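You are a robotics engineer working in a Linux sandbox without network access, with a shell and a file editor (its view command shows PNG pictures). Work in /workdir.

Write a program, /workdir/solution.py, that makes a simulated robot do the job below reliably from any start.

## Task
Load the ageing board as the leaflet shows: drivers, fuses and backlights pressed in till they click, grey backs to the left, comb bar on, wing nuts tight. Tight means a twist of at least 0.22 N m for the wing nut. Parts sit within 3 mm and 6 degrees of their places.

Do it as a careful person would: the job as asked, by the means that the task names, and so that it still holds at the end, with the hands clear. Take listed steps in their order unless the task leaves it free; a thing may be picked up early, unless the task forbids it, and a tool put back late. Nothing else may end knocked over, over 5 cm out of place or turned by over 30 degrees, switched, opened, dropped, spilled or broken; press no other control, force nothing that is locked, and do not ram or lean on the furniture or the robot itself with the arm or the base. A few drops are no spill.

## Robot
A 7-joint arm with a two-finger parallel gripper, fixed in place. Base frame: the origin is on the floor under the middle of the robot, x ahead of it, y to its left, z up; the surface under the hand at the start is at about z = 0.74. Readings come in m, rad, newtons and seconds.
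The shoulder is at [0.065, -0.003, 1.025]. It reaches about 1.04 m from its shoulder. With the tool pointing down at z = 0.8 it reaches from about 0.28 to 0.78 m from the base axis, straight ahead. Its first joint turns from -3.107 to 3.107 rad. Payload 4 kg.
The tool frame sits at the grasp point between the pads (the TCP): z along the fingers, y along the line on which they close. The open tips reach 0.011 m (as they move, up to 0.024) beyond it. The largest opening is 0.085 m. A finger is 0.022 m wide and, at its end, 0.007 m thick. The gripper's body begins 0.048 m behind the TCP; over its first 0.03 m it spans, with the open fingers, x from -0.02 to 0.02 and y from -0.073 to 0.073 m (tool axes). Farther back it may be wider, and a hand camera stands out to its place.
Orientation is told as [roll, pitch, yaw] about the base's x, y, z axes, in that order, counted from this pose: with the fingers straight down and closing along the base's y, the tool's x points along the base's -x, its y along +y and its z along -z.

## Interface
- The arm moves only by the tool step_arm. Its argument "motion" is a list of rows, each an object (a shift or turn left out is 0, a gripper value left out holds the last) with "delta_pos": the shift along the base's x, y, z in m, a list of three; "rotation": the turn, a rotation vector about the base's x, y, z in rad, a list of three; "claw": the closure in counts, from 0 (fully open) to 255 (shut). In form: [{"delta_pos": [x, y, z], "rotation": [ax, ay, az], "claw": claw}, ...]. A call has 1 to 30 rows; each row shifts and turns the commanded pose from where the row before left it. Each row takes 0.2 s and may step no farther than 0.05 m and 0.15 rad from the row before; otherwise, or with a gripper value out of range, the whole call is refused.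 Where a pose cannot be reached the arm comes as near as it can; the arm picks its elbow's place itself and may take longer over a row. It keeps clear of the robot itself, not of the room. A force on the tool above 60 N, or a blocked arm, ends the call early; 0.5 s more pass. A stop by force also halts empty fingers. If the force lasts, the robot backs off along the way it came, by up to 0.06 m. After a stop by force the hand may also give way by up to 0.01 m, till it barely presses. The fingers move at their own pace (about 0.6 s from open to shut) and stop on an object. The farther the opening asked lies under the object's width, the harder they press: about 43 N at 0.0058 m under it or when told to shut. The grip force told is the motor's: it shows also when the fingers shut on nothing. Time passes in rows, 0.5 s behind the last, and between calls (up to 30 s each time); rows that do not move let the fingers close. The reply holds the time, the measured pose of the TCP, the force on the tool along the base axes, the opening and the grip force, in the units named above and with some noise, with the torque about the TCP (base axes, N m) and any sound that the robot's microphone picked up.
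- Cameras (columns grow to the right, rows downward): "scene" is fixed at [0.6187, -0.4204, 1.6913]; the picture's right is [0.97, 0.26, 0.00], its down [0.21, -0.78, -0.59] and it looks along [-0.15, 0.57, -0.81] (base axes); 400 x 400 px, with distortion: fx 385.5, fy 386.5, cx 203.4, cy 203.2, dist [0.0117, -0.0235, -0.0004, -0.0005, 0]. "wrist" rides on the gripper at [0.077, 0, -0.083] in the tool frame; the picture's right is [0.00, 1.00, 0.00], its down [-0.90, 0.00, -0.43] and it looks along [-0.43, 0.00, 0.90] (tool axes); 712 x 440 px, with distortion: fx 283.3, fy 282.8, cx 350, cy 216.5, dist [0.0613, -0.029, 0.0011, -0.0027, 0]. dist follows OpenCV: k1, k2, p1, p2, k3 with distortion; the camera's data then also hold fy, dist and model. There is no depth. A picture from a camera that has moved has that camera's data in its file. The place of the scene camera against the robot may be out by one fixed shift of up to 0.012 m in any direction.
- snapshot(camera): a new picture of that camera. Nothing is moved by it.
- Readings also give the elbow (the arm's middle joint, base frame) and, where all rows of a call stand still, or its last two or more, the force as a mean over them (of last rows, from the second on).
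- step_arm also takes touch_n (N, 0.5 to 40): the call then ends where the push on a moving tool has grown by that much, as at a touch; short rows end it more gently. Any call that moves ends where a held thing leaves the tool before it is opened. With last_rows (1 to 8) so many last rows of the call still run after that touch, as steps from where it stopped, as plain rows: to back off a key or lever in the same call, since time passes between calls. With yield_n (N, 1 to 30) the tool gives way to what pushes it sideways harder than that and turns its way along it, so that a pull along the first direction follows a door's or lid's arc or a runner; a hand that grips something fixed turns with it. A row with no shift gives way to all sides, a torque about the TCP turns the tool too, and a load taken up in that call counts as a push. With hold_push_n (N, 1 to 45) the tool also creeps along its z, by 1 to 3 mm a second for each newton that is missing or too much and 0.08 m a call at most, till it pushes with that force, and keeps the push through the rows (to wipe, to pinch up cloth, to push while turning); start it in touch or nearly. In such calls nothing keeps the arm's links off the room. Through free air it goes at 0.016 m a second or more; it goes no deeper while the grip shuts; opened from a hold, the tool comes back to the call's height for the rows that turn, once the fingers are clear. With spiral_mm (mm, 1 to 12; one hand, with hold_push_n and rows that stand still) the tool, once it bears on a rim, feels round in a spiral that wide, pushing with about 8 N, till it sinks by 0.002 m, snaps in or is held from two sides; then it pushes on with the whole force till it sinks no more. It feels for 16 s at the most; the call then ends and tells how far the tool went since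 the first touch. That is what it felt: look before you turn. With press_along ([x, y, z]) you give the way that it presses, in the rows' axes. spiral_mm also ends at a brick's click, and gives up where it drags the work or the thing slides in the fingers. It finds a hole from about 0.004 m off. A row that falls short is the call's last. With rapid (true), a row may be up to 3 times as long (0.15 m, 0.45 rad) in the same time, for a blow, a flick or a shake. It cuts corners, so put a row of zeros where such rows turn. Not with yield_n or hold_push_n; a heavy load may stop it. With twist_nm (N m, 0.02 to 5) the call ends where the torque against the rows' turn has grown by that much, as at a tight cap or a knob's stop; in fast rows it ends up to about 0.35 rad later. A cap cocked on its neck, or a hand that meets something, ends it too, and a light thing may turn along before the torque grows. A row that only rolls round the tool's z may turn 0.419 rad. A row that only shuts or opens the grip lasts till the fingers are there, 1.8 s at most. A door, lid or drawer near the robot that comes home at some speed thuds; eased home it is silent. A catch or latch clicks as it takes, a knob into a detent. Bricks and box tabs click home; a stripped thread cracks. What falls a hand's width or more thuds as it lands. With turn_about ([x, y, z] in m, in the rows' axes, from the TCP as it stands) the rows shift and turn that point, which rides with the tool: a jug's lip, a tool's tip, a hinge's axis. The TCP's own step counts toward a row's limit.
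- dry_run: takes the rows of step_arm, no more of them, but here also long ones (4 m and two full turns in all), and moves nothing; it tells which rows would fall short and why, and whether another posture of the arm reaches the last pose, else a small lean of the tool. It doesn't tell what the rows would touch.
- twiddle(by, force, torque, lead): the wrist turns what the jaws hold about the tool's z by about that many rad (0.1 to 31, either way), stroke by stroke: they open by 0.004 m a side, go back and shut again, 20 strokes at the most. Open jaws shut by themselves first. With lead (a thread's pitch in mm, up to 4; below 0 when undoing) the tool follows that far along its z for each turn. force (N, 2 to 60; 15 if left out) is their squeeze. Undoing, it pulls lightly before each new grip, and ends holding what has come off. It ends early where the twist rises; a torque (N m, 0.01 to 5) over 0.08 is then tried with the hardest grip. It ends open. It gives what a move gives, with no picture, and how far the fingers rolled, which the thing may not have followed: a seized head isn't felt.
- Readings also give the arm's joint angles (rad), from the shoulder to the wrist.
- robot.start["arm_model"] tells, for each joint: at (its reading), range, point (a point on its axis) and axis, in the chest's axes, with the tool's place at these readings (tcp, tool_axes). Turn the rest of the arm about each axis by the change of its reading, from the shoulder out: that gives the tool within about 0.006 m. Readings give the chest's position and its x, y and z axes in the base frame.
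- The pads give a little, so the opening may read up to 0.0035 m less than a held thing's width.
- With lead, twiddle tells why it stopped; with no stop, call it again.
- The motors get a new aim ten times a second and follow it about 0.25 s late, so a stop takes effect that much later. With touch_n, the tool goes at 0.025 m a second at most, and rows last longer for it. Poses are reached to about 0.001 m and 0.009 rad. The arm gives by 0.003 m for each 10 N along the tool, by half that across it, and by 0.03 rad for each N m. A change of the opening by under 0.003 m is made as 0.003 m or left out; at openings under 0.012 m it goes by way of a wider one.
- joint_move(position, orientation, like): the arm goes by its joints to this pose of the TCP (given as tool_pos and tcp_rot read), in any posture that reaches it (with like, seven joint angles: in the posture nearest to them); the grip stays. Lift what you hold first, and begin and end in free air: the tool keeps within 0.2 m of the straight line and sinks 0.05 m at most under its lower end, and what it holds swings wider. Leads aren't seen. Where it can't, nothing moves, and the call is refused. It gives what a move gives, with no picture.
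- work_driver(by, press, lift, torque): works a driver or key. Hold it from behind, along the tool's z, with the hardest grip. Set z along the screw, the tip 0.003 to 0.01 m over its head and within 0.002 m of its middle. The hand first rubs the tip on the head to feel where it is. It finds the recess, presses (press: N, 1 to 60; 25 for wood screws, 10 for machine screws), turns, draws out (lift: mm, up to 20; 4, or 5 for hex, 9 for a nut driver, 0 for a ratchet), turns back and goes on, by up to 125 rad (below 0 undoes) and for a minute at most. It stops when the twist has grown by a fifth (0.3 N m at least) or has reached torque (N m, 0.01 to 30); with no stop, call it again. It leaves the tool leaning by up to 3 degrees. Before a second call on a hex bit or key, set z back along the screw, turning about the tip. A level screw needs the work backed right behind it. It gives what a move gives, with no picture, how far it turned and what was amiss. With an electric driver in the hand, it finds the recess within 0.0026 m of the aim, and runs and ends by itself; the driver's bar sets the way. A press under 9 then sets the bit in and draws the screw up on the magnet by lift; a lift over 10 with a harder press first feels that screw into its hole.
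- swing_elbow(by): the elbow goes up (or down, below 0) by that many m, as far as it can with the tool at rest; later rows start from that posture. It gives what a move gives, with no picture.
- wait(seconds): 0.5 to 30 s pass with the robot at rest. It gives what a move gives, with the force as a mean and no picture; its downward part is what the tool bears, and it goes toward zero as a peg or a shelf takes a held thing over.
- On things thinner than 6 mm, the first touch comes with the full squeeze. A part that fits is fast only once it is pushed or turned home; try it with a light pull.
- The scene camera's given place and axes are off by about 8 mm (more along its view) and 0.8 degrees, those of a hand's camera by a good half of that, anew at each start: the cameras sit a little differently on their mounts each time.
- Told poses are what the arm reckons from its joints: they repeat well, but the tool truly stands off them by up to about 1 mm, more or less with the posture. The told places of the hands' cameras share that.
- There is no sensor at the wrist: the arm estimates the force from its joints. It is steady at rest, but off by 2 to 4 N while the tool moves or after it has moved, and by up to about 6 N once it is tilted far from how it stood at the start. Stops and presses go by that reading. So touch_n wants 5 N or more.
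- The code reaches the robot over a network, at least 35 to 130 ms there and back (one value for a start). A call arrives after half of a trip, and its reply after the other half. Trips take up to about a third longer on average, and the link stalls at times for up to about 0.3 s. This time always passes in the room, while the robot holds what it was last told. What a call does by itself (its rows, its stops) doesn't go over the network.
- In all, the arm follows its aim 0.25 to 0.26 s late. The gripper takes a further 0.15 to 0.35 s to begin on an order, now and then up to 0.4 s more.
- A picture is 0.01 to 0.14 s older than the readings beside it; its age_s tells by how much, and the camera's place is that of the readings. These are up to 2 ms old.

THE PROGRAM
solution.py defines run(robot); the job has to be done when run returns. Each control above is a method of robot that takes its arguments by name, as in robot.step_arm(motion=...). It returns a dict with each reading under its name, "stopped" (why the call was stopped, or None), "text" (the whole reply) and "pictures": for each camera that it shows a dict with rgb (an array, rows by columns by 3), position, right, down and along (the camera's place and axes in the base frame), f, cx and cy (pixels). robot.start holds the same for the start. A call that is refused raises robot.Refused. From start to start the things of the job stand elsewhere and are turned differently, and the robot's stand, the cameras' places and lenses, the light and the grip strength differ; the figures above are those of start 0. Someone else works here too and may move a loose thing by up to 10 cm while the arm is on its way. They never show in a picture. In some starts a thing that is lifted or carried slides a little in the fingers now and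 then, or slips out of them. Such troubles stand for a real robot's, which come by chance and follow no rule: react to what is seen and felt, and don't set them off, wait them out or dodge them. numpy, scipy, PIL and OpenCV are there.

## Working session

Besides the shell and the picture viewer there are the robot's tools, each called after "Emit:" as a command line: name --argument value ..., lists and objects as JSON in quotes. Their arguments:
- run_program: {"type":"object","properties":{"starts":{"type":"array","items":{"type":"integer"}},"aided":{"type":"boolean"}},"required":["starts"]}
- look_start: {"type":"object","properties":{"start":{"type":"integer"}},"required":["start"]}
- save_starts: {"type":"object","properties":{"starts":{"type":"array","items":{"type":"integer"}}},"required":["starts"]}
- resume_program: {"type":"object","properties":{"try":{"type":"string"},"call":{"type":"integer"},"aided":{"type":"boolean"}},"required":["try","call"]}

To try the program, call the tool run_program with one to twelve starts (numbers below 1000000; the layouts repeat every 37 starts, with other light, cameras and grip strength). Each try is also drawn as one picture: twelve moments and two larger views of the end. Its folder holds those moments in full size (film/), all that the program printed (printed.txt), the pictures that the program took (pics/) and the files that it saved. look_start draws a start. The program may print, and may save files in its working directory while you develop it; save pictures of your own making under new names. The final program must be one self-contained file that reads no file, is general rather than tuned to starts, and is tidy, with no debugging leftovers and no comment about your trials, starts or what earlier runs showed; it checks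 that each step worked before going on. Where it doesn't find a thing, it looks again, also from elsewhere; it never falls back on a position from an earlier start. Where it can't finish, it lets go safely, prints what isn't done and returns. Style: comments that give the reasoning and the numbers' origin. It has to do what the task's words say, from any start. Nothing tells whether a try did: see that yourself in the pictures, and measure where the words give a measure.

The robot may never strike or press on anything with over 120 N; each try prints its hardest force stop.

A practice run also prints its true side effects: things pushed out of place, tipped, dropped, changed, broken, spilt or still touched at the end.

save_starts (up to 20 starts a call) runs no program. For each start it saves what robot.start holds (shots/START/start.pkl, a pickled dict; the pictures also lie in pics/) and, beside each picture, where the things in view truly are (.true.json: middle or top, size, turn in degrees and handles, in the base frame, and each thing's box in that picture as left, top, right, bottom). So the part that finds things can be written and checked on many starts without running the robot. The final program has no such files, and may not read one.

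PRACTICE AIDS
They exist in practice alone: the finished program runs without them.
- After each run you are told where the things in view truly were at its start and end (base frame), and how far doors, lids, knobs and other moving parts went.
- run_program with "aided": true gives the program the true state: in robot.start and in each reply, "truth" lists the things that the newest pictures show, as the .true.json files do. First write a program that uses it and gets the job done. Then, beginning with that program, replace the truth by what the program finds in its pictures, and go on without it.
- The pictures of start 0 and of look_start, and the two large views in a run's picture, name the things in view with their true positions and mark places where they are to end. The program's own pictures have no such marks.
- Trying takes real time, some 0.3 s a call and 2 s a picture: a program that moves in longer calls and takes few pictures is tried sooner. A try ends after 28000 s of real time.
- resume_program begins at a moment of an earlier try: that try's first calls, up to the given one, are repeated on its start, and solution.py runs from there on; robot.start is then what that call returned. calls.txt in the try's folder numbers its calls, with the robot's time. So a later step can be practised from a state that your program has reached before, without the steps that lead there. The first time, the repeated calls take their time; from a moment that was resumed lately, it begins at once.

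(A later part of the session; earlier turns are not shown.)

```bash
cd /workdir && cat src/50_bench.py src/60_plan.py
```

```text
# ---------------------------------------------------------------- what is where

# Colours after balancing a picture so that the table top shows as TABLE_COLOUR.
TABLE_COLOUR, BROWN, PRINT_GREEN = np.array([[46, 100, 88], [128, 104, 82], [50, 118, 72]], float)
PAINTS = {"white": (1, 1, 1), "green": (0.48, 1, 0.48), "orange": (1, 0.6, 0.16),
          "purple": (0.62, 0.36, 1), "blue": (0.25, 0.45, 1)}


def colour_scores(rgb):
    """How near each colour is in hue to each of PAINTS, as cosines."""
    rgb = np.asarray(rgb) / (np.linalg.norm(rgb, axis=-1, keepdims=True) + 1e-6)
    return rgb @ np.array([unit(paint) for paint in PAINTS.values()]).T


def lamp_colour(rgb):
    return COLOURS[colour_scores(rgb)[:3].argmax()]


def colour_at(views, points, screens=Boxes.around()):
    """The median colour of some points over the views that show them; black if none does."""
    seen = []
    for view in views:
        px = view.pixels(points)
        shown = view.sees(px) & ~blocked(view.pose.p, points, (view.hand + screens).planes())
        seen.extend(view.sample(px[None], view.rgb)[0][shown])
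    return np.median(seen, axis=0) if seen else np.zeros(3)


def disc(diameter):
    return cv2.getStructuringElement(cv2.MORPH_ELLIPSE, (int(diameter) | 1,) * 2)


def grid(frame, half_x, half_y, cell):
    """A table of points on the frame's level plane."""
    x, y = np.meshgrid(np.arange(-half_x, half_x, cell), np.arange(-half_y, half_y, cell))
    return frame(np.dstack([x, y, 0 * x]))


def coverage(views, points, test):
    """For each point the share of the views showing it in which its colour passes the test."""
    passed, shown = np.zeros((2, *points.shape[:2]), np.float32)
    for view in views:
        clear = view.filled.copy()
        view.paint(clear, view.hand.corners(), 0)
        px = view.pixels(points)
        clear = view.sample(px, clear, cv2.INTER_NEAREST)
        passed += clear * test(*view.sample(px, view.rgb).transpose(2, 0, 1))
        shown += clear
    return passed / np.maximum(shown, 1)


def find_patch(cover, points, inside, outside, yaws):
    """Slides and turns a stencil over the map, for the most cover inside and the least outside.

    inside and outside are lists of solids seen from above. Returns the stencil's pose and the
    mean cover inside less that outside.
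    """
    step, best = points[0, 1] - points[0, 0], (-1.0, None)
    cell, size = np.linalg.norm(step), np.abs(np.vstack(outside)).max() * 1.42
    x, y = np.meshgrid(*[np.arange(-int(size / cell), int(size / cell) + 1) * cell] * 2)
    spots = np.column_stack([x.ravel(), y.ravel(), 0 * x.ravel()])
    for yaw in yaws:
        inner, outer = (Boxes.around(*solids).grown(UP).at(flat_pose((0, 0, 0), yaw - bearing(step))).holds(spots)
                        for solids in (inside, outside))
        outer &= ~inner
        stencil = (inner / inner.sum() - outer / outer.sum()).reshape(x.shape).astype(np.float32)
        _, score, _, (col, row) = cv2.minMaxLoc(cv2.filter2D(cover, -1, stencil, borderType=cv2.BORDER_CONSTANT))
        if score > best[0]:
            best = score, flat_pose(points[row, col], yaw)
    return best[1], best[0]


def with_rim(solid):
    """A solid's corners pushed 20 mm outwards."""
    return solid + np.sign(solid) * 20 * MM


class Bench:
    """The places of the fixtures and the parts, and the specks: small cells in which something
    lies that has not been recognised yet."""

    CELL = 2 * MM

    def __init__(self):
        self.table = 0.74       # the task's figure, until the board has been measured
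        self.board = self.plate = self.rack = self.leaflet = None
        self.parts, self.zone_colours = [], ()
        self.specks, self.speck_colours = np.zeros((0, 3)), np.zeros(0, int)
        self.rim = None         # the table's edge, as rows (normal, offset)

    # Finding the fixtures.

    def find_board(self, views):
        """The print is greener than the table and has less blue in it."""
        points = grid(flat_pose([*views[0].pose.p[:2], self.table + BOARD_HEIGHT * MM]), 0.8, 0.8, 5 * MM)
        cover = coverage(views, points, lambda r, g, b: (g > 1.2 * r) & (b < 0.76 * g))
        guess, score = find_patch(cover, points, [PRINT], [with_rim(PRINT)], np.arange(0, 180, 3) * DEG)
        if score < 0.35:
            return False
        fits = [fit_pose(views, BOARD.model, guess @ flat_pose((0, 0, 0), yaw), (10, 10, 4), (0.3, 0.3, 3),
                         (8, 6, 4, 3, 2)) for yaw in (0, np.pi)]
        self.board, share = max(fits, key=lambda f: f[1])
        return share > 0.4

    def find_surroundings(self, views):
        """The table's edge, the two brown plates and the leaflet, which stand about square to the board."""
        points = grid(flat_pose([*self.board.p[:2], self.table], bearing(self.board.x)), 0.8, 0.5, 4 * MM)
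        teal = coverage(views, points, lambda r, g, b: (g > 1.3 * r) & (b > 0.7 * g) & (g > 30)) > 0.7
        _, patches = cv2.connectedComponents(cv2.morphologyEx(teal.astype(np.uint8), cv2.MORPH_OPEN, disc(5)))
        self.rim = ConvexHull(points[patches == np.bincount(patches[patches > 0]).argmax(), :2]).equations
        inland = self.inland(points) > 0.01
        yaws = bearing(self.board.x) + np.arange(-24, 25, 3) * DEG
        brown = inland * coverage(views, points, lambda r, g, b: (r > 1.08 * g) & (g > 1.05 * b))
        purple = coverage(views, points + 15 * MM * UP, lambda r, g, b: (b > 1.5 * g) & (r > 1.2 * g))
        plates = []
        for _ in range(2):
            pose, score = find_patch(brown, points, [PLATE_TOP], [with_rim(PLATE_TOP)], yaws)
            if score < 0.3:
                return False
            near = span(points - pose.p) < 0.16
            brown[near] = 0
            plates.append((purple[near].sum(), pose))
        (_, self.rack), (_, self.plate) = sorted(plates, key=lambda p: p[0])       # the fuses are on the plate
        pale = inland * coverage(views, points, lambda r, g, b: (r > 0.8 * g) & (b > 0.8 * g))
        self.leaflet, score = find_patch(pale, points, [box((-211, 211), (0, 60), (0, 1))],
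                                         [box((-241, 241), (-30, 30), (0, 1))], yaws)
        return score > 0.3 and self.fit_surroundings(views, (16, 12, 8, 5, 3))

    def fit_surroundings(self, views, reaches):
        shares = []
        for name, model, z in (("plate", PLATE.model, PLATE_HEIGHT), ("rack", RACK.model, PLATE_HEIGHT),
                               ("leaflet", LEAFLET, 0)):
            guess = getattr(self, name)
            pose, share = fit_pose(views, model, guess.raised(self.table + z * MM - guess.p[2]),
                                   (15, 15, 0.5), (0.05, 0.05, 4), reaches, spacing=6)
            setattr(self, name, pose)
            shares.append(share)
        return min(shares) > 0.1

    def calibrate(self, views, height_error):
        """Fits the board's pose together with the true seat of the camera on the hand, which is
        some 5 mm and half a degree from the told one. Returns that correction."""
        def place(x, k):
            # Moving the camera comes to the same as moving the board the other way.
            return views[k].pose @ (views[k].told @ Pose().nudged(x[:6])).inv() @ self.board.nudged(x[6:])

        sigma = [*mm(6, 6, 6), 0.01, 0.01, 0.01, *mm(10, 10, height_error), 0.002, 0.002, 0.03]
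        x, share = fit(views, BOARD.model, place, sigma, (12, 10, 8, 6, 4, 3, 2, 2), spacing=6)
        if share < 0.5:
            raise Trouble("the board does not look the same from all sides")
        self.board, mount = self.board.nudged(x[6:]), Pose().nudged(x[:6])
        self.table = self.board.p[2] - BOARD_HEIGHT * MM
        for view in views:
            view.pose = view.told @ mount
        return mount

    def take_stock(self, views):
        """Reads the zones' colours, and lists the parts. Those in holders are placed by their holders."""
        stripes = [colour_scores(colour_at(views, self.board(mm(*[(x + d, -9.1, 0) for d in (-20, 0, 20)]))))
                   for x in ZONES]
        order = max(itertools.permutations(range(3)), key=lambda o: sum(s[k] for s, k in zip(stripes, o)))
        self.zone_colours = [COLOURS[k] for k in order]
        self.parts = [Part(FUSE, "purple", self.plate @ flat_pose(mm(x, y - 1, 3))) for x, y in FUSE_HOLDERS]
        self.parts += [Part(TUBE, "white", self.plate @ flat_pose(mm(x, y, 0))) for x, y in TUBE_PLACES]
        cards = [Part(CARD, None, self.rack @ flat_pose(mm(x, y, 0), 90 * DEG)) for x, y in CARD_HOLDERS]
        screens = Boxes.join(CARD.boxes.at(card.pose) for card in cards)
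        for card in cards:
            # The front is more colourful than the grey back, or, if it is white, half as bright again.
            faces = [colour_at(views, card.pose(mm(*[(x, y, 70) for x in (-8, 0, 8)])), screens) for y in (-2, 2)]
            front = np.argmax([face.max() + np.ptp(face) for face in faces])
            card.colour, card.pose = lamp_colour(faces[front]), card.pose @ flat_pose((0, 0, 0), front * np.pi)
        self.parts += cards + [Part(BAR, "blue")] + [Part(DRIVER, colour) for colour in COLOURS[::-1]]
        self.parts += [Part(NUT, "white") for _ in STUDS]

    # The room that things take up.

    def inland(self, points):
        """How far inside the table's edge each point lies."""
        return -(points[..., :2] @ self.rim[:, :2].T + self.rim[:, 2]).max(-1)

    def tops(self):
        """The boxes that parts can lie on."""
        return Boxes.join([PLATE.base.at(self.plate), RACK.base.at(self.rack), BOARD.base.at(self.board)])

    def height_under(self, points):
        """The height of the table, plate or board under each point."""
        heights, tops = np.full(len(points), self.table), self.tops()
        for k, pose in enumerate((self.plate, self.rack, self.board)):
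            heights[tops[[k]].grown(UP).holds(points)] = pose.p[2]
        return heights

    def known(self, but=None):
        """The boxes of everything recognised that stands on the tops, but for one part."""
        return Boxes.join([BOARD.fittings.at(self.board), PLATE.fittings.at(self.plate), RACK.fittings.at(self.rack),
                           LEAFLET_BOXES.at(self.leaflet)]
                          + [p.kind.boxes.at(p.pose) for p in self.parts if p is not but and p.pose])

    def obstacles(self, but=None, margin=1.5 * MM):
        """What the hand must keep out of. A speck counts as 16 mm high, like a lying nut."""
        ground = Boxes.around(box((-2000, 2000), (-2000, 2000), (-50, 0))).at(flat_pose(UP * self.table))
        if self.leaflet is None:
            return ground.grown(UP * 0.28)      # until the leaflet is found, it may be anywhere
        low = self.specks[self.specks[:, 2] < self.table + 0.01]        # those on the board are mostly glare
        specks = Boxes(low + 8 * MM * UP, np.tile(np.eye(3), (len(low), 1, 1)), np.tile(mm(1, 1, 8), (len(low), 1)))
        return (ground + self.tops()).grown(0.3 * MM) + (self.known(but) + specks).grown(margin)

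    # Finding loose things.

    def strangeness(self, view, points, on_board):
        """How far the view's colour at each point is from that of the bare top in any light.
        NaN where something known is in the way."""
        top = view.filled.copy()
        view.paint(top, self.tops().corners()[:2], 2, rim=4)
        view.paint(top, self.tops().corners()[2:], 0)
        view.paint(top, [self.board(PRINT)], 3)
        view.paint(top, [self.board(s) for s in STRIPES], 0)
        view.paint(top, (self.known() + view.hand).corners(), 0)
        px = view.pixels(points)
        top = view.sample(px, top * view.filled, cv2.INTER_NEAREST)
        rgb = view.sample(px, view.rgb)
        off = [np.linalg.norm(rgb - np.clip(rgb @ bare / (bare @ bare), 0, 1.35)[..., None] * bare, axis=2)
               for bare in (TABLE_COLOUR, BROWN, PRINT_GREEN)]       # shadows darken without limit
        # An edge of a brown plate shows a mixture of the two colours.
        off = np.choose(top, [np.nan, *off, np.abs(rgb @ unit(np.cross(TABLE_COLOUR, BROWN)))])
        return np.where((top == 3) == on_board, off, np.nan), rgb

    def map_specks(self, views, frame, half_x, half_y):
        """Renews the specks in a rectangle. Glare wanders from view to view and things do not,
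        so a cell holds something only if it looks strange in over two thirds of the views of it."""
        points = grid(frame, half_x, half_y, self.CELL)
        points[..., 2] = self.height_under(points.reshape(-1, 3)).reshape(points.shape[:2])
        on_board = points[..., 2] > self.table + 15 * MM
        off, rgb = map(np.array, zip(*(self.strangeness(v, points + 7 * MM * UP, on_board) for v in views)))
        count = (~np.isnan(off)).sum(0)
        seen = (count >= 2) & (self.inland(points) > 25 * MM)
        pick = np.argsort(off, axis=0)[(count // 3,) + tuple(np.indices(count.shape))]       # NaN sorts last
        off = np.where(seen, np.take_along_axis(off, pick[None], 0)[0], 0).astype(np.float32)
        # What glare is left is wider than any part.
        strange = cv2.morphologyEx(off, cv2.MORPH_TOPHAT, disc(48 * MM / self.CELL)) > 26
        rows, cols = (2 * k for k in np.nonzero(strange[::2, ::2]))
        cells = np.rint((frame.inv()(self.specks)[:, :2] + [half_x, half_y]) / self.CELL).astype(int)
        within = ((cells >= 0) & (cells < seen.shape[::-1])).all(1)
        self.keep_specks(~(within & seen[cells[:, 1] * within, cells[:, 0] * within]))
        self.specks = np.vstack([self.specks, points[rows, cols]])
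        self.speck_colours = np.append(self.speck_colours, colour_scores(rgb[pick[rows, cols], rows, cols]).argmax(1))

    def keep_specks(self, which):
        self.specks, self.speck_colours = self.specks[which], self.speck_colours[which]

    def enter(self, part, pose):
        """Notes where a part is. The specks on it and in a 7 mm fringe of blur are explained by it."""
        part.pose, part.measured = pose, True
        self.keep_specks(~part.kind.boxes.at(pose).grown(7 * MM).holds(self.specks + 7 * MM * UP))

    def heaps(self, part):
        """Groups of specks that have the part's colour and are no wider than it, the fullest first."""
        wanted = [part.colour] + ["white"] * (part.kind is CARD)       # a backlight may show its back
        left = self.specks[np.isin(self.speck_colours, [list(PAINTS).index(c) for c in wanted])]
        heaps = []
        while len(left):
            near = span(left[:, None] - left) < part.kind.radius + 3 * MM
            middle = left[near[near.sum(1).argmax()]].mean(0)
            taken = span(left - middle) < part.kind.radius + 5 * MM
            heaps.append(left[taken])
            left = left[~taken]
        return [heap for heap in heaps if len(heap) >= 3]

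    def free_spots(self, part):
        """Four places on the bare table with the most room round them, near the part and where
        the arm moves most freely, 0.58 m from its base."""
        points = grid(flat_pose(UP * self.table), 0.8, 0.8, 0.02).reshape(-1, 3)
        points = points[(np.abs(span(points) - 0.58) < 0.18) & (self.inland(points) > part.kind.radius + 0.03)]
        things = (self.known(part) + self.tops())
        room = np.linalg.norm(np.maximum(np.abs(np.einsum("nij,mni->mnj", things.R, points[:, None] - things.p))
                                         - things.half, 0), axis=2).min(1)
        room = np.minimum(room, span(points[:, None] - self.specks).min(1, initial=1)) - part.kind.radius
        worth = np.minimum(room, 0.07) - 0.15 * np.abs(span(points) - 0.58) - 0.04 * span(points - part.middle)
        spots = []
        for k in np.argsort(-worth):
            if room[k] > 0.015 and len(spots) < 4 and all(span(points[k] - spot) > 0.08 for spot in spots):
                spots.append(points[k])
        return spots


# ---------------------------------------------------------------- ways and grasps

class Mover:
    """Takes the hand, and what it holds, from pose to pose without touching anything."""

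    def __init__(self, arm, bench):
        self.arm, self.bench = arm, bench

    def possible(self, pose, hand, obstacles, strain=0.6):
        """Whether the arm reaches the pose without much strain, and it and `hand` are clear there."""
        if hand.at(pose).meets(obstacles):
            return False
        kinematics = self.arm.kinematics
        q = kinematics.posture(pose)
        return q is not None and kinematics.strain(q) < strain and not kinematics.forearm(q).meets(obstacles)

    def way(self, start, goal, hand):
        """The lowest sweep from over the start to over the goal that keeps 12 mm from everything.
        Nothing overhangs, so the way straight up from a clear pose is clear too."""
        obstacles = self.bench.obstacles(margin=0).grown(12 * MM)
        for height in (0, 0.07, 0.11, 0.15, 0.2, 0.26, 0.33, 0.4):
            poses = sweep(*(p.raised(max(0, self.bench.table + height - p.p[2])) for p in (start, goal)))
            if (not any(hand.at(p).meets(obstacles) for p in poses)
                    and all(self.possible(p, hand, obstacles, strain=2.5) for p in poses[::-2])):
                return poses
        return None

    def go(self, goal, opening=None, load=Boxes.around()):
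        arm = self.arm
        hand = hand_boxes(arm.width) + hand_boxes(opening or arm.width) + load
        # If there is no direct way, the hand goes by way of an easy pose half way round.
        out = level(level(arm.aim.p) + level(goal.p))
        easy = Pose(0.48 * out + UP * (self.bench.table + 0.3), hand_axes(out))
        ways = [self.way(arm.aim, goal, hand)]
        if ways[0] is None:
            ways = [self.way(arm.aim, easy, hand), self.way(easy, goal, hand)]
        if None in ways:
            raise Trouble("there is no clear way for the hand")
        # Each leg is a call of its own, since the arm cuts corners within a call.
        for way in ways:
            if way[0].p[2] > arm.aim.p[2] + MM:
                arm.move(way[0])
            arm.move(*way[1:], opening=opening)
        if arm.aim.p[2] > goal.p[2] + 2 * MM:
            arm.move(goal)


# hand: the tool's pose in the part's frame. opening: of the fingers before and after the grip.
Grasp = namedtuple("Grasp", "cost hand width opening")


class Grasps(list):
    """The grasps of a part that rests in one way, with their costs and axes as arrays."""

    # With more lean the camera (below 0) or the wrist (above 0) would touch the table.
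    LEANS = np.arange(-40, 66, 5) * DEG

    def __init__(self, kind, pose, floor):
        for rank, (axis, width, point, bite) in enumerate(kind.grips):
            centre = pose(point)
            bite = min(bite, centre[2] - floor - 1.2 * MM)
            axes = np.unique(np.round([s * twin.R @ axis for twin in kind.twins for s in (1, -1)], 6) + 0.0, axis=0)
            axes = [y for y in axes @ pose.R.T if abs(y[2]) < np.sin(20 * DEG)]
            for y, lean, share in itertools.product(axes, self.LEANS, (1, 0.7, 0.45)):
                R = hand_axes(np.cross(y, -UP), lean)
                R = turn(turn_onto(R[:, 1], y)) @ R
                # A leaning pad (22 mm wide) holds with its lower corner, which goes `bite` deep.
                sin = abs(np.sin(lean))
                x = max(0, 11 * MM - share * bite * sin) * min(1, 2 * sin)
                depth = (share * bite - (11 * MM - x) * sin) / np.cos(lean)
                hand = pose.inv() @ pose_with(R, [-np.sign(lean) * x, 0, tip_reach(width) - depth], centre)
                if depth > 0.2 * MM and not hand_boxes(width)[8:].at(hand).meets(kind.boxes.grown(2 * MM)):
                    self += [Grasp(0.8 * rank + 1 - share + extra, hand, width, max(width + gap, 14 * MM))
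                             for extra, gap in ((0, 10 * MM), (0.4, 5.5 * MM))]
        self.at_home = 0.0      # added to the costs at the slot, once it is known which grasps work there
        self.costs = np.array([grasp.cost for grasp in self])
        self.axes = np.array([grasp.hand.R for grasp in self]).reshape(-1, 3, 3)
        self.points = np.array([grasp.hand.p for grasp in self]).reshape(-1, 3)

    def efforts(self, pose, kinematics):
        """For each grasp of the part at this pose, a quick figure that is least with the fingers down,
        the camera on the side away from the robot and the elbow half bent; infinite if out of the question."""
        _, y, z = (pose.R @ self.axes).transpose(2, 1, 0)
        yaw = np.arctan2(y[0], -y[1])
        lean = np.arctan2(z[0] * np.cos(yaw) + z[1] * np.sin(yaw), -z[2])
        stretch = np.abs(np.linalg.norm(pose(self.points) - WRIST * z.T - kinematics.points[1], axis=1) - 0.5)
        yaw = np.abs(wrap(yaw - bearing(pose.p)))
        fair = (np.abs(y[2]) < 0.35) & (np.abs(lean - self.LEANS.mean()) < 58 * DEG) & (stretch < 0.22) & (yaw < 2.8)
        return np.where(fair, lean ** 2 + 0.1 * yaw ** 2 + (stretch / 0.22) ** 12, np.inf)


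class Planner:
    """Finds how to take a part and where to put it, so that it gets to its slot in the end.

    The fingers close along a level line, and the hand leans about that line. A part that lies
    on its side is taken with a lean one way and stood up with a lean the other way. If that
    cannot be done in one go, the part is first put on a free spot, turned as is handier.
    """

    def __init__(self, mover, part, home):
        self.mover, self.bench, self.part, self.kind, self.home = mover, mover.bench, part, part.kind, home
        self.obstacles, self.verdicts = self.bench.obstacles(but=part), {}

    def works(self, grasp, pose):
        """Whether the hand can be in this grasp of the part at this pose, and can rise from there."""
        key = id(grasp), pose.p.tobytes(), pose.R.tobytes()
        if key not in self.verdicts:
            tool, hand = pose @ grasp.hand, hand_boxes(grasp.opening) + hand_boxes(grasp.width)
            self.verdicts[key] = (self.mover.possible(tool, hand, self.obstacles)
                                  and self.mover.possible(tool.raised(0.1), hand, self.obstacles, strain=1.5))
        return self.verdicts[key]

    def options(self, grasps, pose, goal):
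        """The cost of each grasp for taking the part from the pose to each twin of the goal."""
        ends = [goal @ twin for twin in self.kind.twins]
        efforts = np.array([grasps.efforts(p, self.mover.arm.kinematics) for p in (pose, *ends)])
        costs = grasps.costs + efforts[0] + efforts[1:]
        if goal is self.home:
            costs[:, -grasps.axes[:, 2, 2] < np.cos(self.kind.slant)] = np.inf
            costs += grasps.at_home
        return ends, costs

    def transfer(self, grasps, pose, goal):
        """The easiest grasp that works at both ends, and the twin that it leads to; or None."""
        ends, costs = self.options(grasps, pose, goal)
        for flat in np.argsort(costs, axis=None)[:np.isfinite(costs).sum()]:
            grasp, end = grasps[flat % len(grasps)], ends[flat // len(grasps)]
            if self.works(grasp, pose) and self.works(grasp, end):
                return grasp, end
        return None

    def stages(self):
        """Poses to let the part go in on the free spots, each with the pose it then rests in and
        its grasps there. A nut falls onto its foot from a tilt of up to 30 degrees, as its middle
        is then still over it."""
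        kind, stages, spots = self.kind, [], self.bench.free_spots(self.part)
        for rest in kind.rests:
            grasps = Grasps(kind, kind.resting(rest, np.zeros(3)), 0)
            ends, costs = self.options(grasps, self.home, self.home)
            grasps.at_home = np.array([[0 if cost < np.inf and self.works(grasp, end) else np.inf
                                        for grasp, cost in zip(grasps, row)] for end, row in zip(ends, costs)])
            tilts = (0, 12, 24) if kind is NUT and rest[2, 2] > 0.99 else (0,)
            for spot, yaw, tilt in itertools.product(spots, range(0, 360, 30), tilts):
                R = turn(UP * (bearing(spot) + yaw * DEG)) @ rest
                stages.append((kind.resting(R @ turn(EX * tilt * DEG), spot), kind.resting(R, spot), grasps, tilt / 8))
        return stages

    def search(self, grasps, pose, regrasps):
        """The first step of a way home with so many regrasps, or None."""
        if not regrasps:
            return self.transfer(grasps, pose, self.home)
        ranked = []
        for release, rest, onward, cost in self.stages:
            cost += self.options(grasps, pose, release)[1].min(initial=np.inf)
            if regrasps == 1:
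                cost += self.options(onward, rest, self.home)[1].min(initial=np.inf)
            ranked.append((cost, release, rest, onward))
        for cost, release, rest, onward in sorted(ranked, key=lambda r: r[0])[:60]:
            step = cost < np.inf and self.transfer(grasps, pose, release)
            if step and self.search(onward, rest, regrasps - 1):
                return step
        return None

    def plan(self):
        """The next grasp, the pose to take the part to, and whether that is its home."""
        pose = self.part.pose
        grasps = Grasps(self.kind, pose, self.bench.height_under(self.part.middle[None])[0])
        for regrasps in range(3):
            step = self.search(grasps, pose, regrasps)
            if step:
                return *step, regrasps == 0
            grasps.costs[[not self.works(grasp, pose) for grasp in grasps]] = np.inf
        raise Trouble(f"the {self.kind.name} cannot be gripped where it lies")
```

```bash
cd /workdir && cat src/70_eyes.py src/80_job.py
```

```text
# ---------------------------------------------------------------- looking

class Eyes:
    """Takes pictures with the hand camera, and finds and measures things in them."""

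    # Sight lines in the tool frame that pass the open fingers: one for a single picture, and three
    # that are about 45 degrees apart for measuring in depth.
    AHEAD = [unit([-0.2, 0, 1])]
    TRIPLE = [unit([0.05, 0.45, 1]), unit([-0.5, 0, 1]), unit([0.05, -0.45, 1])]
    # Points to look at (board frame) that cover the table as far as the arm reaches.
    SURVEY = [(-0.3, -0.12), (-0.5, 0), (-0.25, 0.1), (0, 0.1), (0, -0.12), (0.22, -0.12), (0.22, 0.12),
              (0.42, 0.12), (0.42, -0.12)]

    def __init__(self, mover):
        self.mover, self.arm, self.bench = mover, mover.arm, mover.bench
        self.mount, self.gain = Pose(), np.ones(3)

    def shoot(self):
        """A picture, balanced by the table top: exposure and colour cast change between pictures."""
        picture = self.arm.robot.snapshot(camera="wrist")["pictures"]["wrist"]
        colours = np.asarray(picture["rgb"], float)[::3, ::3, :3].reshape(-1, 3)
        r, g, b = (colours * self.gain).T
        teal = (g > 1.5 * r) & (b > 0.72 * g) & (b < 1.1 * g) & (g > 25)
        if teal.mean() > 0.04:
            self.gain = TABLE_COLOUR / np.median(colours[teal], axis=0)
        return View(picture, hand_boxes(self.arm.width)[:9].at(self.arm.pose), self.gain, self.mount)

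    def viewpoints(self, point, lines, heights, sides=(0, 40, -40, 80, -80, 120, -120),
                   leans=(15, 25, 35, 45, 5, -10), part=None):
        """Poses, all turned alike, from which the camera sees the point along each of the lines.
        Poses with something else in the way are taken only if there are no others."""
        obstacles, hand = self.bench.obstacles(margin=0).grown(12 * MM), hand_boxes(FULL_OPEN)
        screens = self.bench.known(but=part).grown(6 * MM) if self.bench.leaflet else Boxes.around()
        screens = screens[screens.p[:, 2] + screens.extent()[:, 2] > point[2] + 0.04].planes()
        for hidden, height, side, lean in itertools.product((0, 1, 3), heights, sides, leans):
            R = hand_axes(heading(bearing(point) + side * DEG), lean * DEG)
            eyes = [point + sight * height / sight[2] for sight in lines @ R.T]
            poses = [pose_with(R, CAMERA, eye) for eye in eyes]
            if (sum(blocked(eye, point[None], screens)[0] for eye in eyes) <= hidden
                    and all(self.mover.possible(pose, hand, obstacles) for pose in poses)):
                return poses
        return []

    def look(self, point, lines, heights, **options):
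        views = []
        for pose in self.viewpoints(point, lines, heights, **options):
            self.mover.go(pose, FULL_OPEN)
            views.append(self.shoot())
        return views

    def scan(self, height, shift=(0, 0)):
        """Pictures from all over the table."""
        return [view for x, y in self.SURVEY for view in
                self.look(self.bench.board([x + shift[0], y + shift[1], -0.02]), self.AHEAD, [height, 0.42])]

    def map_table(self, views):
        self.bench.map_specks(views, flat_pose(self.bench.board.p, bearing(self.bench.board.x)), 0.7, 0.4)

    def feel_board(self):
        """Pictures can hardly tell a lower board from a camera that sits lower on the hand, so the
        board's height is taken from a light touch on a bare part of it."""
        arm, bench = self.arm, self.bench
        point = bench.board(mm(0, -15, 0))
        tool = Pose(point + UP * tip_reach(0), hand_axes(bench.board.y))
        self.mover.go(tool.raised(8 * MM), MM)
        arm.lower(tool.p[2] - 6 * MM, 6)
        rise = arm.pose.p[2] - tool.p[2]
        arm.move(tool.raised(0.03))
        if abs(rise) < 5 * MM:
            bench.board = bench.board.raised(rise)
        return abs(rise) < 5 * MM

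    def survey(self):
        """Finds the fixtures, calibrates the camera on the board, and maps the loose things."""
        arm, bench = self.arm, self.bench
        arm.move(arm.aim.raised(max(0, bench.table + 0.4 - arm.aim.p[2])), opening=FULL_OPEN)
        arm.joint_move(self.viewpoints(np.array([0.55, 0.1, bench.table]), self.AHEAD, [0.55])[0])
        views = [self.shoot()]
        others = [(0.5, -0.3), (0.35, 0.45), (0.6, 0.2)]
        while not bench.find_board(views[-1:]):
            if not others:
                raise Trouble("the board was not found")
            views += self.look(np.array([*others.pop(), bench.table]), self.AHEAD, [0.5])
        views += self.scan(0.42)
        if not bench.find_surroundings(views):
            bench.leaflet = None
            views += self.scan(0.48, (-0.1, 0.05))
            if not bench.find_surroundings(views):
                raise Trouble("the parts' holders were not found")
        bench.take_stock(views)
        # The camera's seat shows only between views in which the hand is turned very differently.
        for side, leans in ((-90, (45, 35, 25)), (-90, (-10, 0)), (0, (20,)), (90, (-10, 0)), (90, (45, 35, 25))):
            sides = [(bearing(bench.board.y) - bearing(bench.board.p)) / DEG + side]
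            views += self.look(bench.board.p, self.AHEAD, [0.22, 0.26, 0.3], sides=sides, leans=leans)
        self.mount = bench.calibrate(views, 5)
        bench.take_stock(views)
        if self.feel_board():
            self.mount = bench.calibrate(views, 0.02)
        bench.fit_surroundings(views, (8, 5, 3, 2))
        bench.take_stock(views)
        self.map_table(views)

    # Loose parts.

    def match(self, views, part, heap):
        """Tries the part's model on a heap of specks, in each way that it can lie. Returns the best
        pose and its score: the share of its outline that lies on edges, less a little for specks
        that it leaves unexplained."""
        kind, bench = part.kind, self.bench
        middle = heap.mean(0)
        middle[2] = bench.height_under(middle[None])[0]
        long_way = bearing(np.linalg.eigh(np.cov(heap[:, :2].T))[1][:, 1])
        screens = bench.known(but=part)
        screens = screens[span(screens.p - middle) < 0.25]
        step = 90 if kind.radius > 0.03 else 20       # a long part's direction shows in its specks
        guesses = [kind.resting(turn(UP * (long_way + yaw * DEG)) @ R, middle) for R in kind.lies
                   for yaw in range(0, 360 // len(kind.twins) if abs(R[2, 2]) > 0.99 else 360, step)]
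        for keep, shift, swing, reaches in ((10, (5, 5, 1), (3, 3, 8), (9, 5)), (3, (2, 2, 2), (6, 6, 5), (5, 4, 3)),
                                            (1, (1, 1, 1), (3, 3, 3), (3, 2))):
            fits = []
            for guess in guesses:
                pose, share = fit_pose(views, kind.model, guess, shift, swing, reaches, kind.middle,
                                       screens=screens, spacing=max(3, 60 * kind.radius))
                explained = kind.boxes.at(pose).grown(5 * MM).holds(heap + 7 * MM * UP).mean()
                fits.append((share - 0.5 * (1 - explained), pose))
            fits = sorted(fits, key=lambda f: -f[0])[:keep]
            guesses = [pose for _, pose in fits]
        return fits[0]

    def examine(self, part, point):
        """Looks closely at a point where the part may lie, and enters whichever of the missing
        parts is there."""
        bench = self.bench
        heights = np.array([0.17, 0.21, 0.26, 0.32]) + max(0, part.kind.radius - 0.09)
        views = self.look(point + 7 * MM * UP, self.TRIPLE, heights)
        if not views:
            return
        size = part.kind.radius + 0.07
        bench.map_specks(views, flat_pose(point), size, size)
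        found = []
        for other in {(p.kind, p.colour): p for p in [*bench.parts, part] if p.pose is None}.values():
            heaps = [h for h in bench.heaps(other) if span(h.mean(0) - point) < other.kind.radius + 0.01]
            if heaps:
                score, pose = self.match(views, other, heaps[0])
                if other.kind is not DRIVER or lamp_colour(colour_at(views, pose([DRIVER.middle]))) == other.colour:
                    found.append((score, pose, other))
        score, pose, other = max(found, key=lambda f: f[0], default=(0, None, None))
        if score > 0.55:
            bench.enter(other, pose)

    def find(self, part, last_seen=None):
        """Looks for a part: where it was last seen, at specks of its colour, and then, from
        nearer and from other places, over the whole table again."""
        bench = self.bench
        if last_seen is not None:
            self.examine(part, np.append(last_seen[:2], bench.height_under(last_seen[None])))
        for height, shift in ((None, None), (0.36, (0.03, 0.03)), (0.28, (-0.06, -0.03)), (0.28, (0.1, 0.08))):
            if part.pose is None and height:
                self.map_table(self.scan(height, shift))
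            tried = []
            while part.pose is None and len(tried) < 6:
                points = [heap.mean(0) for heap in bench.heaps(part)]
                points = [p for p in points if all(span(p - t) > 0.015 for t in tried)]
                if not points:
                    break
                tried.append(points[0])
                self.examine(part, points[0])
        if part.pose is None:
            raise Trouble(f"a {part.kind.name} was not found")

    # Measuring from one picture.

    def refit(self, view, part):
        """The part's pose and the share of its outline that the view bears out. One picture tells
        little about depth and tilt, so these are held to what is known; only in its holder may a
        part lean either way on its foot."""
        pivot, axes, swing = part.kind.middle, np.eye(3), (0.3, 0.3, 0.7)
        if not part.measured:
            pivot, axes, swing = np.zeros(3), part.pose.R, (part.kind.play, 0.1, 1)
        return fit_pose([view], part.kind.model, part.pose, (1.5, 1.5, 0.4), swing, (8, 5, 3, 2), pivot, axes,
                        screens=self.bench.known(but=part))

    def board_near(self, view, slot, load):
        """The board's pose as it looks from here. This takes out the arm's own error, which is up
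        to 1 mm and changes with its posture."""
        bench = self.bench
        screens = Boxes.join([load] + [p.kind.boxes.at(p.pose) for p in bench.parts if p.pose])
        pose, share = fit_pose([view], BOARD.model, bench.board, (1, 1, 0.5), (0.05, 0.05, 0.15), (5, 3, 2),
                               slot.pose.p * [1, 1, 0], screens=screens, spacing=5)
        return pose if share > 0.4 else bench.board

    def in_hand(self, view, kind, held):
        """The held part's pose in the tool frame. The pads fix it along y; it can have slid along
        x and z and turned about y. That is believed only if it fits the picture much better."""
        tool = self.arm.pose
        pivot = held.inv()([0, 0, tip_reach(self.arm.width) - 5 * MM])
        (near, near_share), (far, far_share) = (
            fit_pose([view], kind.model, tool @ held, shift, swing, reaches, pivot, tool.R)
            for shift, swing, reaches in (((0.7, 0.3, 0.7), (0.4, 0.7, 0.3), (4, 3, 2)),
                                          ((3, 0.3, 4), (0.5, 6, 0.5), (16, 12, 8, 5, 3, 2))))
        if far_share > max(near_share + 0.2, 0.5):
            return tool.inv() @ far
        return tool.inv() @ near if near_share > 0.4 else held


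# ---------------------------------------------------------------- the job

class Job:
    HOVER = 0.035       # the hand takes its last picture this far over a grasp
    CLEAR = 0.012       # and a held part's foot is then this far over its socket or stud

    def __init__(self, robot):
        self.arm, self.bench = Arm(robot), Bench()
        self.mover = Mover(self.arm, self.bench)
        self.eyes = Eyes(self.mover)
        self.undone = ["the whole job"]
        # The part in the hand, its grasp, its pose in the tool frame, and where it came from.
        self.part = self.grasp = self.held = self.origin = None

    # Taking and leaving parts.

    def pick(self, part, grasp):
        arm, kind = self.arm, part.kind
        for _ in range(2):
            hover = (part.pose @ grasp.hand).raised(self.HOVER)
            # The bar's place along its length shows only at an end, so the camera goes over one.
            aside = hover.shifted(level(hover.x) * 0.075).raised(0.02)
            if kind is BAR and self.mover.possible(aside, hand_boxes(grasp.opening), self.bench.obstacles()):
                hover = aside
            self.mover.go(hover, grasp.opening)
            pose, share = self.eyes.refit(self.eyes.shoot(), part)
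            if share < 0.35:
                raise Lost(part, part.middle)
            moved, part.pose = np.linalg.norm(pose(kind.middle) - part.middle), pose
            if moved < 3 * MM:
                break
        tool = part.pose @ grasp.hand
        if span(tool.p - arm.aim.p) > 0.01:
            self.mover.go(tool.raised(self.HOVER))
        arm.move(tool.raised(self.HOVER - 0.01))
        if arm.lower(tool.p[2], 12) > 2.5 * MM:
            raise Lost(part, part.middle)
        arm.grip(0)
        # Closing centres the part between the pads and squares it to them.
        held = arm.pose.inv() @ part.pose
        centre = held(grasp.hand([0, 0, tip_reach(grasp.width)]))
        held = held.turned(turn_onto(held.R @ grasp.hand.y, EY), centre).shifted(-EY * centre[1])
        self.part, self.grasp, self.held, self.origin = part, grasp, held, part.pose
        part.pose = None
        self.check_grip()
        arm.move(arm.aim.raised(0.04), step=0.012)      # the deepest holder is 25 mm deep
        self.check_grip()

    def check_grip(self):
        if abs(self.arm.width - self.grasp.width) > 2.5 * MM:
            raise Lost(self.part, (self.arm.pose @ self.held)(self.part.kind.middle))

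    def carry(self, pose):
        """Brings the held part to the pose."""
        self.mover.go(pose @ self.held.inv(), load=self.part.kind.boxes.at(self.held).grown(2 * MM))
        self.check_grip()

    def let_go(self, pose):
        """Opens the fingers and lifts them off the part, which is now at the pose."""
        self.arm.ease_off()
        self.arm.grip(self.grasp.opening)
        self.part.pose, self.part = pose, None
        self.arm.move(self.arm.aim.raised(self.HOVER), step=0.015)

    def set_down(self, pose):
        """Puts the held part down at the pose, by feel."""
        self.carry(pose.raised(0.035))
        self.held = self.eyes.in_hand(self.eyes.shoot(), self.part.kind, self.held)
        tool = pose @ self.held.inv()
        self.arm.move(tool.raised(0.028))
        self.arm.lower(tool.p[2] - 2 * MM, 6)
        self.let_go(pose)

    # Fitting parts.

    def line_up(self, slot, home):
        """Holds the part just over its slot, by a picture of both. Returns the part's home and the
        tool's pose there."""
        eyes, kind = self.eyes, slot.kind
        self.carry(home.raised(slot.depth + self.CLEAR))
        view = eyes.shoot()
        self.held = eyes.in_hand(view, kind, self.held)
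        board = eyes.board_near(view, slot, kind.boxes.at(self.arm.pose @ self.held))
        tool = board @ self.bench.board.inv() @ home @ self.held.inv()
        self.arm.move(tool.raised(slot.depth + 4 * MM))
        return tool

    def enter(self, tool, slot):
        """Lowers the part into its socket or onto its stud; if it lands on the rim, it feels round.
        Returns whether it got past the rim."""
        arm, rim = self.arm, tool.p[2] + slot.depth - 0.8 * MM
        arm.lower(max(tool.p[2], rim - 9 * MM), 8)
        if arm.pose.p[2] > rim:
            arm.press(12, spiral_mm=3)
        return arm.pose.p[2] < rim

    def plug(self, tool, slot):
        """Presses harder step by step till the part clicks."""
        self.arm.sounds = ""
        if self.enter(tool, slot):
            for force in (20, 30, 38, 45):
                if not self.clicked() and self.arm.pose.p[2] > tool.p[2] - MM:
                    self.arm.press(force)
        return self.clicked() and self.arm.pose.p[2] < tool.p[2] + 2.5 * MM

    def clicked(self):
        return "snap" in self.arm.sounds or "click" in self.arm.sounds

    def slide_on(self, tool, slot):
        """A tube or the bar goes down the studs till it rests. It may catch on a stud's top and
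        on the shoulder under its thread."""
        for _ in range(4):
            if self.arm.lower(tool.p[2] - 4 * MM, 7) < 8 * MM:
                return True
            self.arm.press(10, spiral_mm=3)
        return False

    def screw_on(self, tool, slot):
        """Starts the nut on its thread, and runs it down in half turns till it is tight."""
        arm = self.arm
        if not self.enter(tool, slot):
            return False
        seat = (tool @ self.held).p
        height = arm.pose.p[2] - tool.p[2]
        # The first turn is made as it is held, with a light push, as far as the wrist goes.
        arm.press(6, arm.roll_rows(-150 * DEG - wrap(stance(tool)[0] - bearing(seat)), 0.14))
        arm.ease_off()
        for stroke in range(22):
            height = max(height - PITCH / 2, 0)
            start = Pose(seat + UP * (height + 3.5 * MM + tip_reach(16 * MM)), hand_axes(heading(bearing(seat) + 120 * DEG)))
            arm.rows([{"claw": arm.claw(48 * MM)}, arm.STILL] + arm.roll_rows(np.pi if stroke else 1.5 * np.pi, 0.4))
            arm.rows(arm.path([start]) + [arm.STILL, {"claw": 255}, arm.STILL])
            if arm.roll(-np.pi, twist_nm=0.2):
                return self.tighten()
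        return False

    def install(self, slot, home):
        part, arm = self.part, self.arm
        method = {TUBE: self.slide_on, BAR: self.slide_on, NUT: self.screw_on}.get(slot.kind, self.plug)
        for _ in range(3):
            tool = self.line_up(slot, home)
            if method(tool, slot):
                self.let_go(home)
                part.fitted = True
                pose, share = self.eyes.refit(self.eyes.shoot(), part)
                return
            arm.ease_off()
            arm.move(arm.aim.raised(tool.p[2] + slot.depth + self.CLEAR - arm.aim.p[2]), step=0.01)
        raise Trouble("it does not go in")

    def load(self, slot):
        """Brings a part of the right kind and colour to the slot."""
        spare = [p for p in self.bench.parts if (p.kind, p.colour, p.fitted) == (slot.kind, slot.colour, False)]
        part = min(spare, key=lambda p: p.pose is None)
        last_seen, trouble = None, Trouble("it needs too many regrasps")
        for _ in range(7):
            try:
                if part.pose is None:
                    self.eyes.find(part, last_seen)
                grasp, goal, is_home = Planner(self.mover, part, self.bench.board @ slot.pose).plan()
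                self.pick(part, grasp)
                if is_home:
                    return self.install(slot, goal)
                self.set_down(goal)
                last_seen, part.pose = part.middle, None
            except Lost as lost:
                trouble, last_seen = lost, lost.place
                self.part = part.pose = None
                self.arm.grip(self.arm.width + 8 * MM)
                self.arm.move(self.arm.aim.raised(self.HOVER), step=0.015)
        raise trouble

    def work(self):
        self.eyes.survey()
        slots = leaflet_steps(self.bench.zone_colours)
        self.undone = [slot.name for slot in slots]
        for part in self.bench.parts:
            if part.pose is None:
                self.eyes.find(part)
        for slot in slots:
            self.load(slot)
            self.undone.remove(slot.name)

    def finish(self):
        """Puts back whatever is still held, and takes the hand up out of the way."""
        if self.part:
            self.set_down(self.origin)
        self.arm.move(self.arm.aim.raised(max(0, self.bench.table + 0.25 - self.arm.aim.p[2])))


def run(robot):
    job = Job(robot)
    for step in (job.work, job.finish):
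        try:
            step()
        except Trouble as trouble:
            print(f"Stopped: {trouble}.")
    print("Not done: " + ", ".join(job.undone) if job.undone else "The board is loaded.")
```

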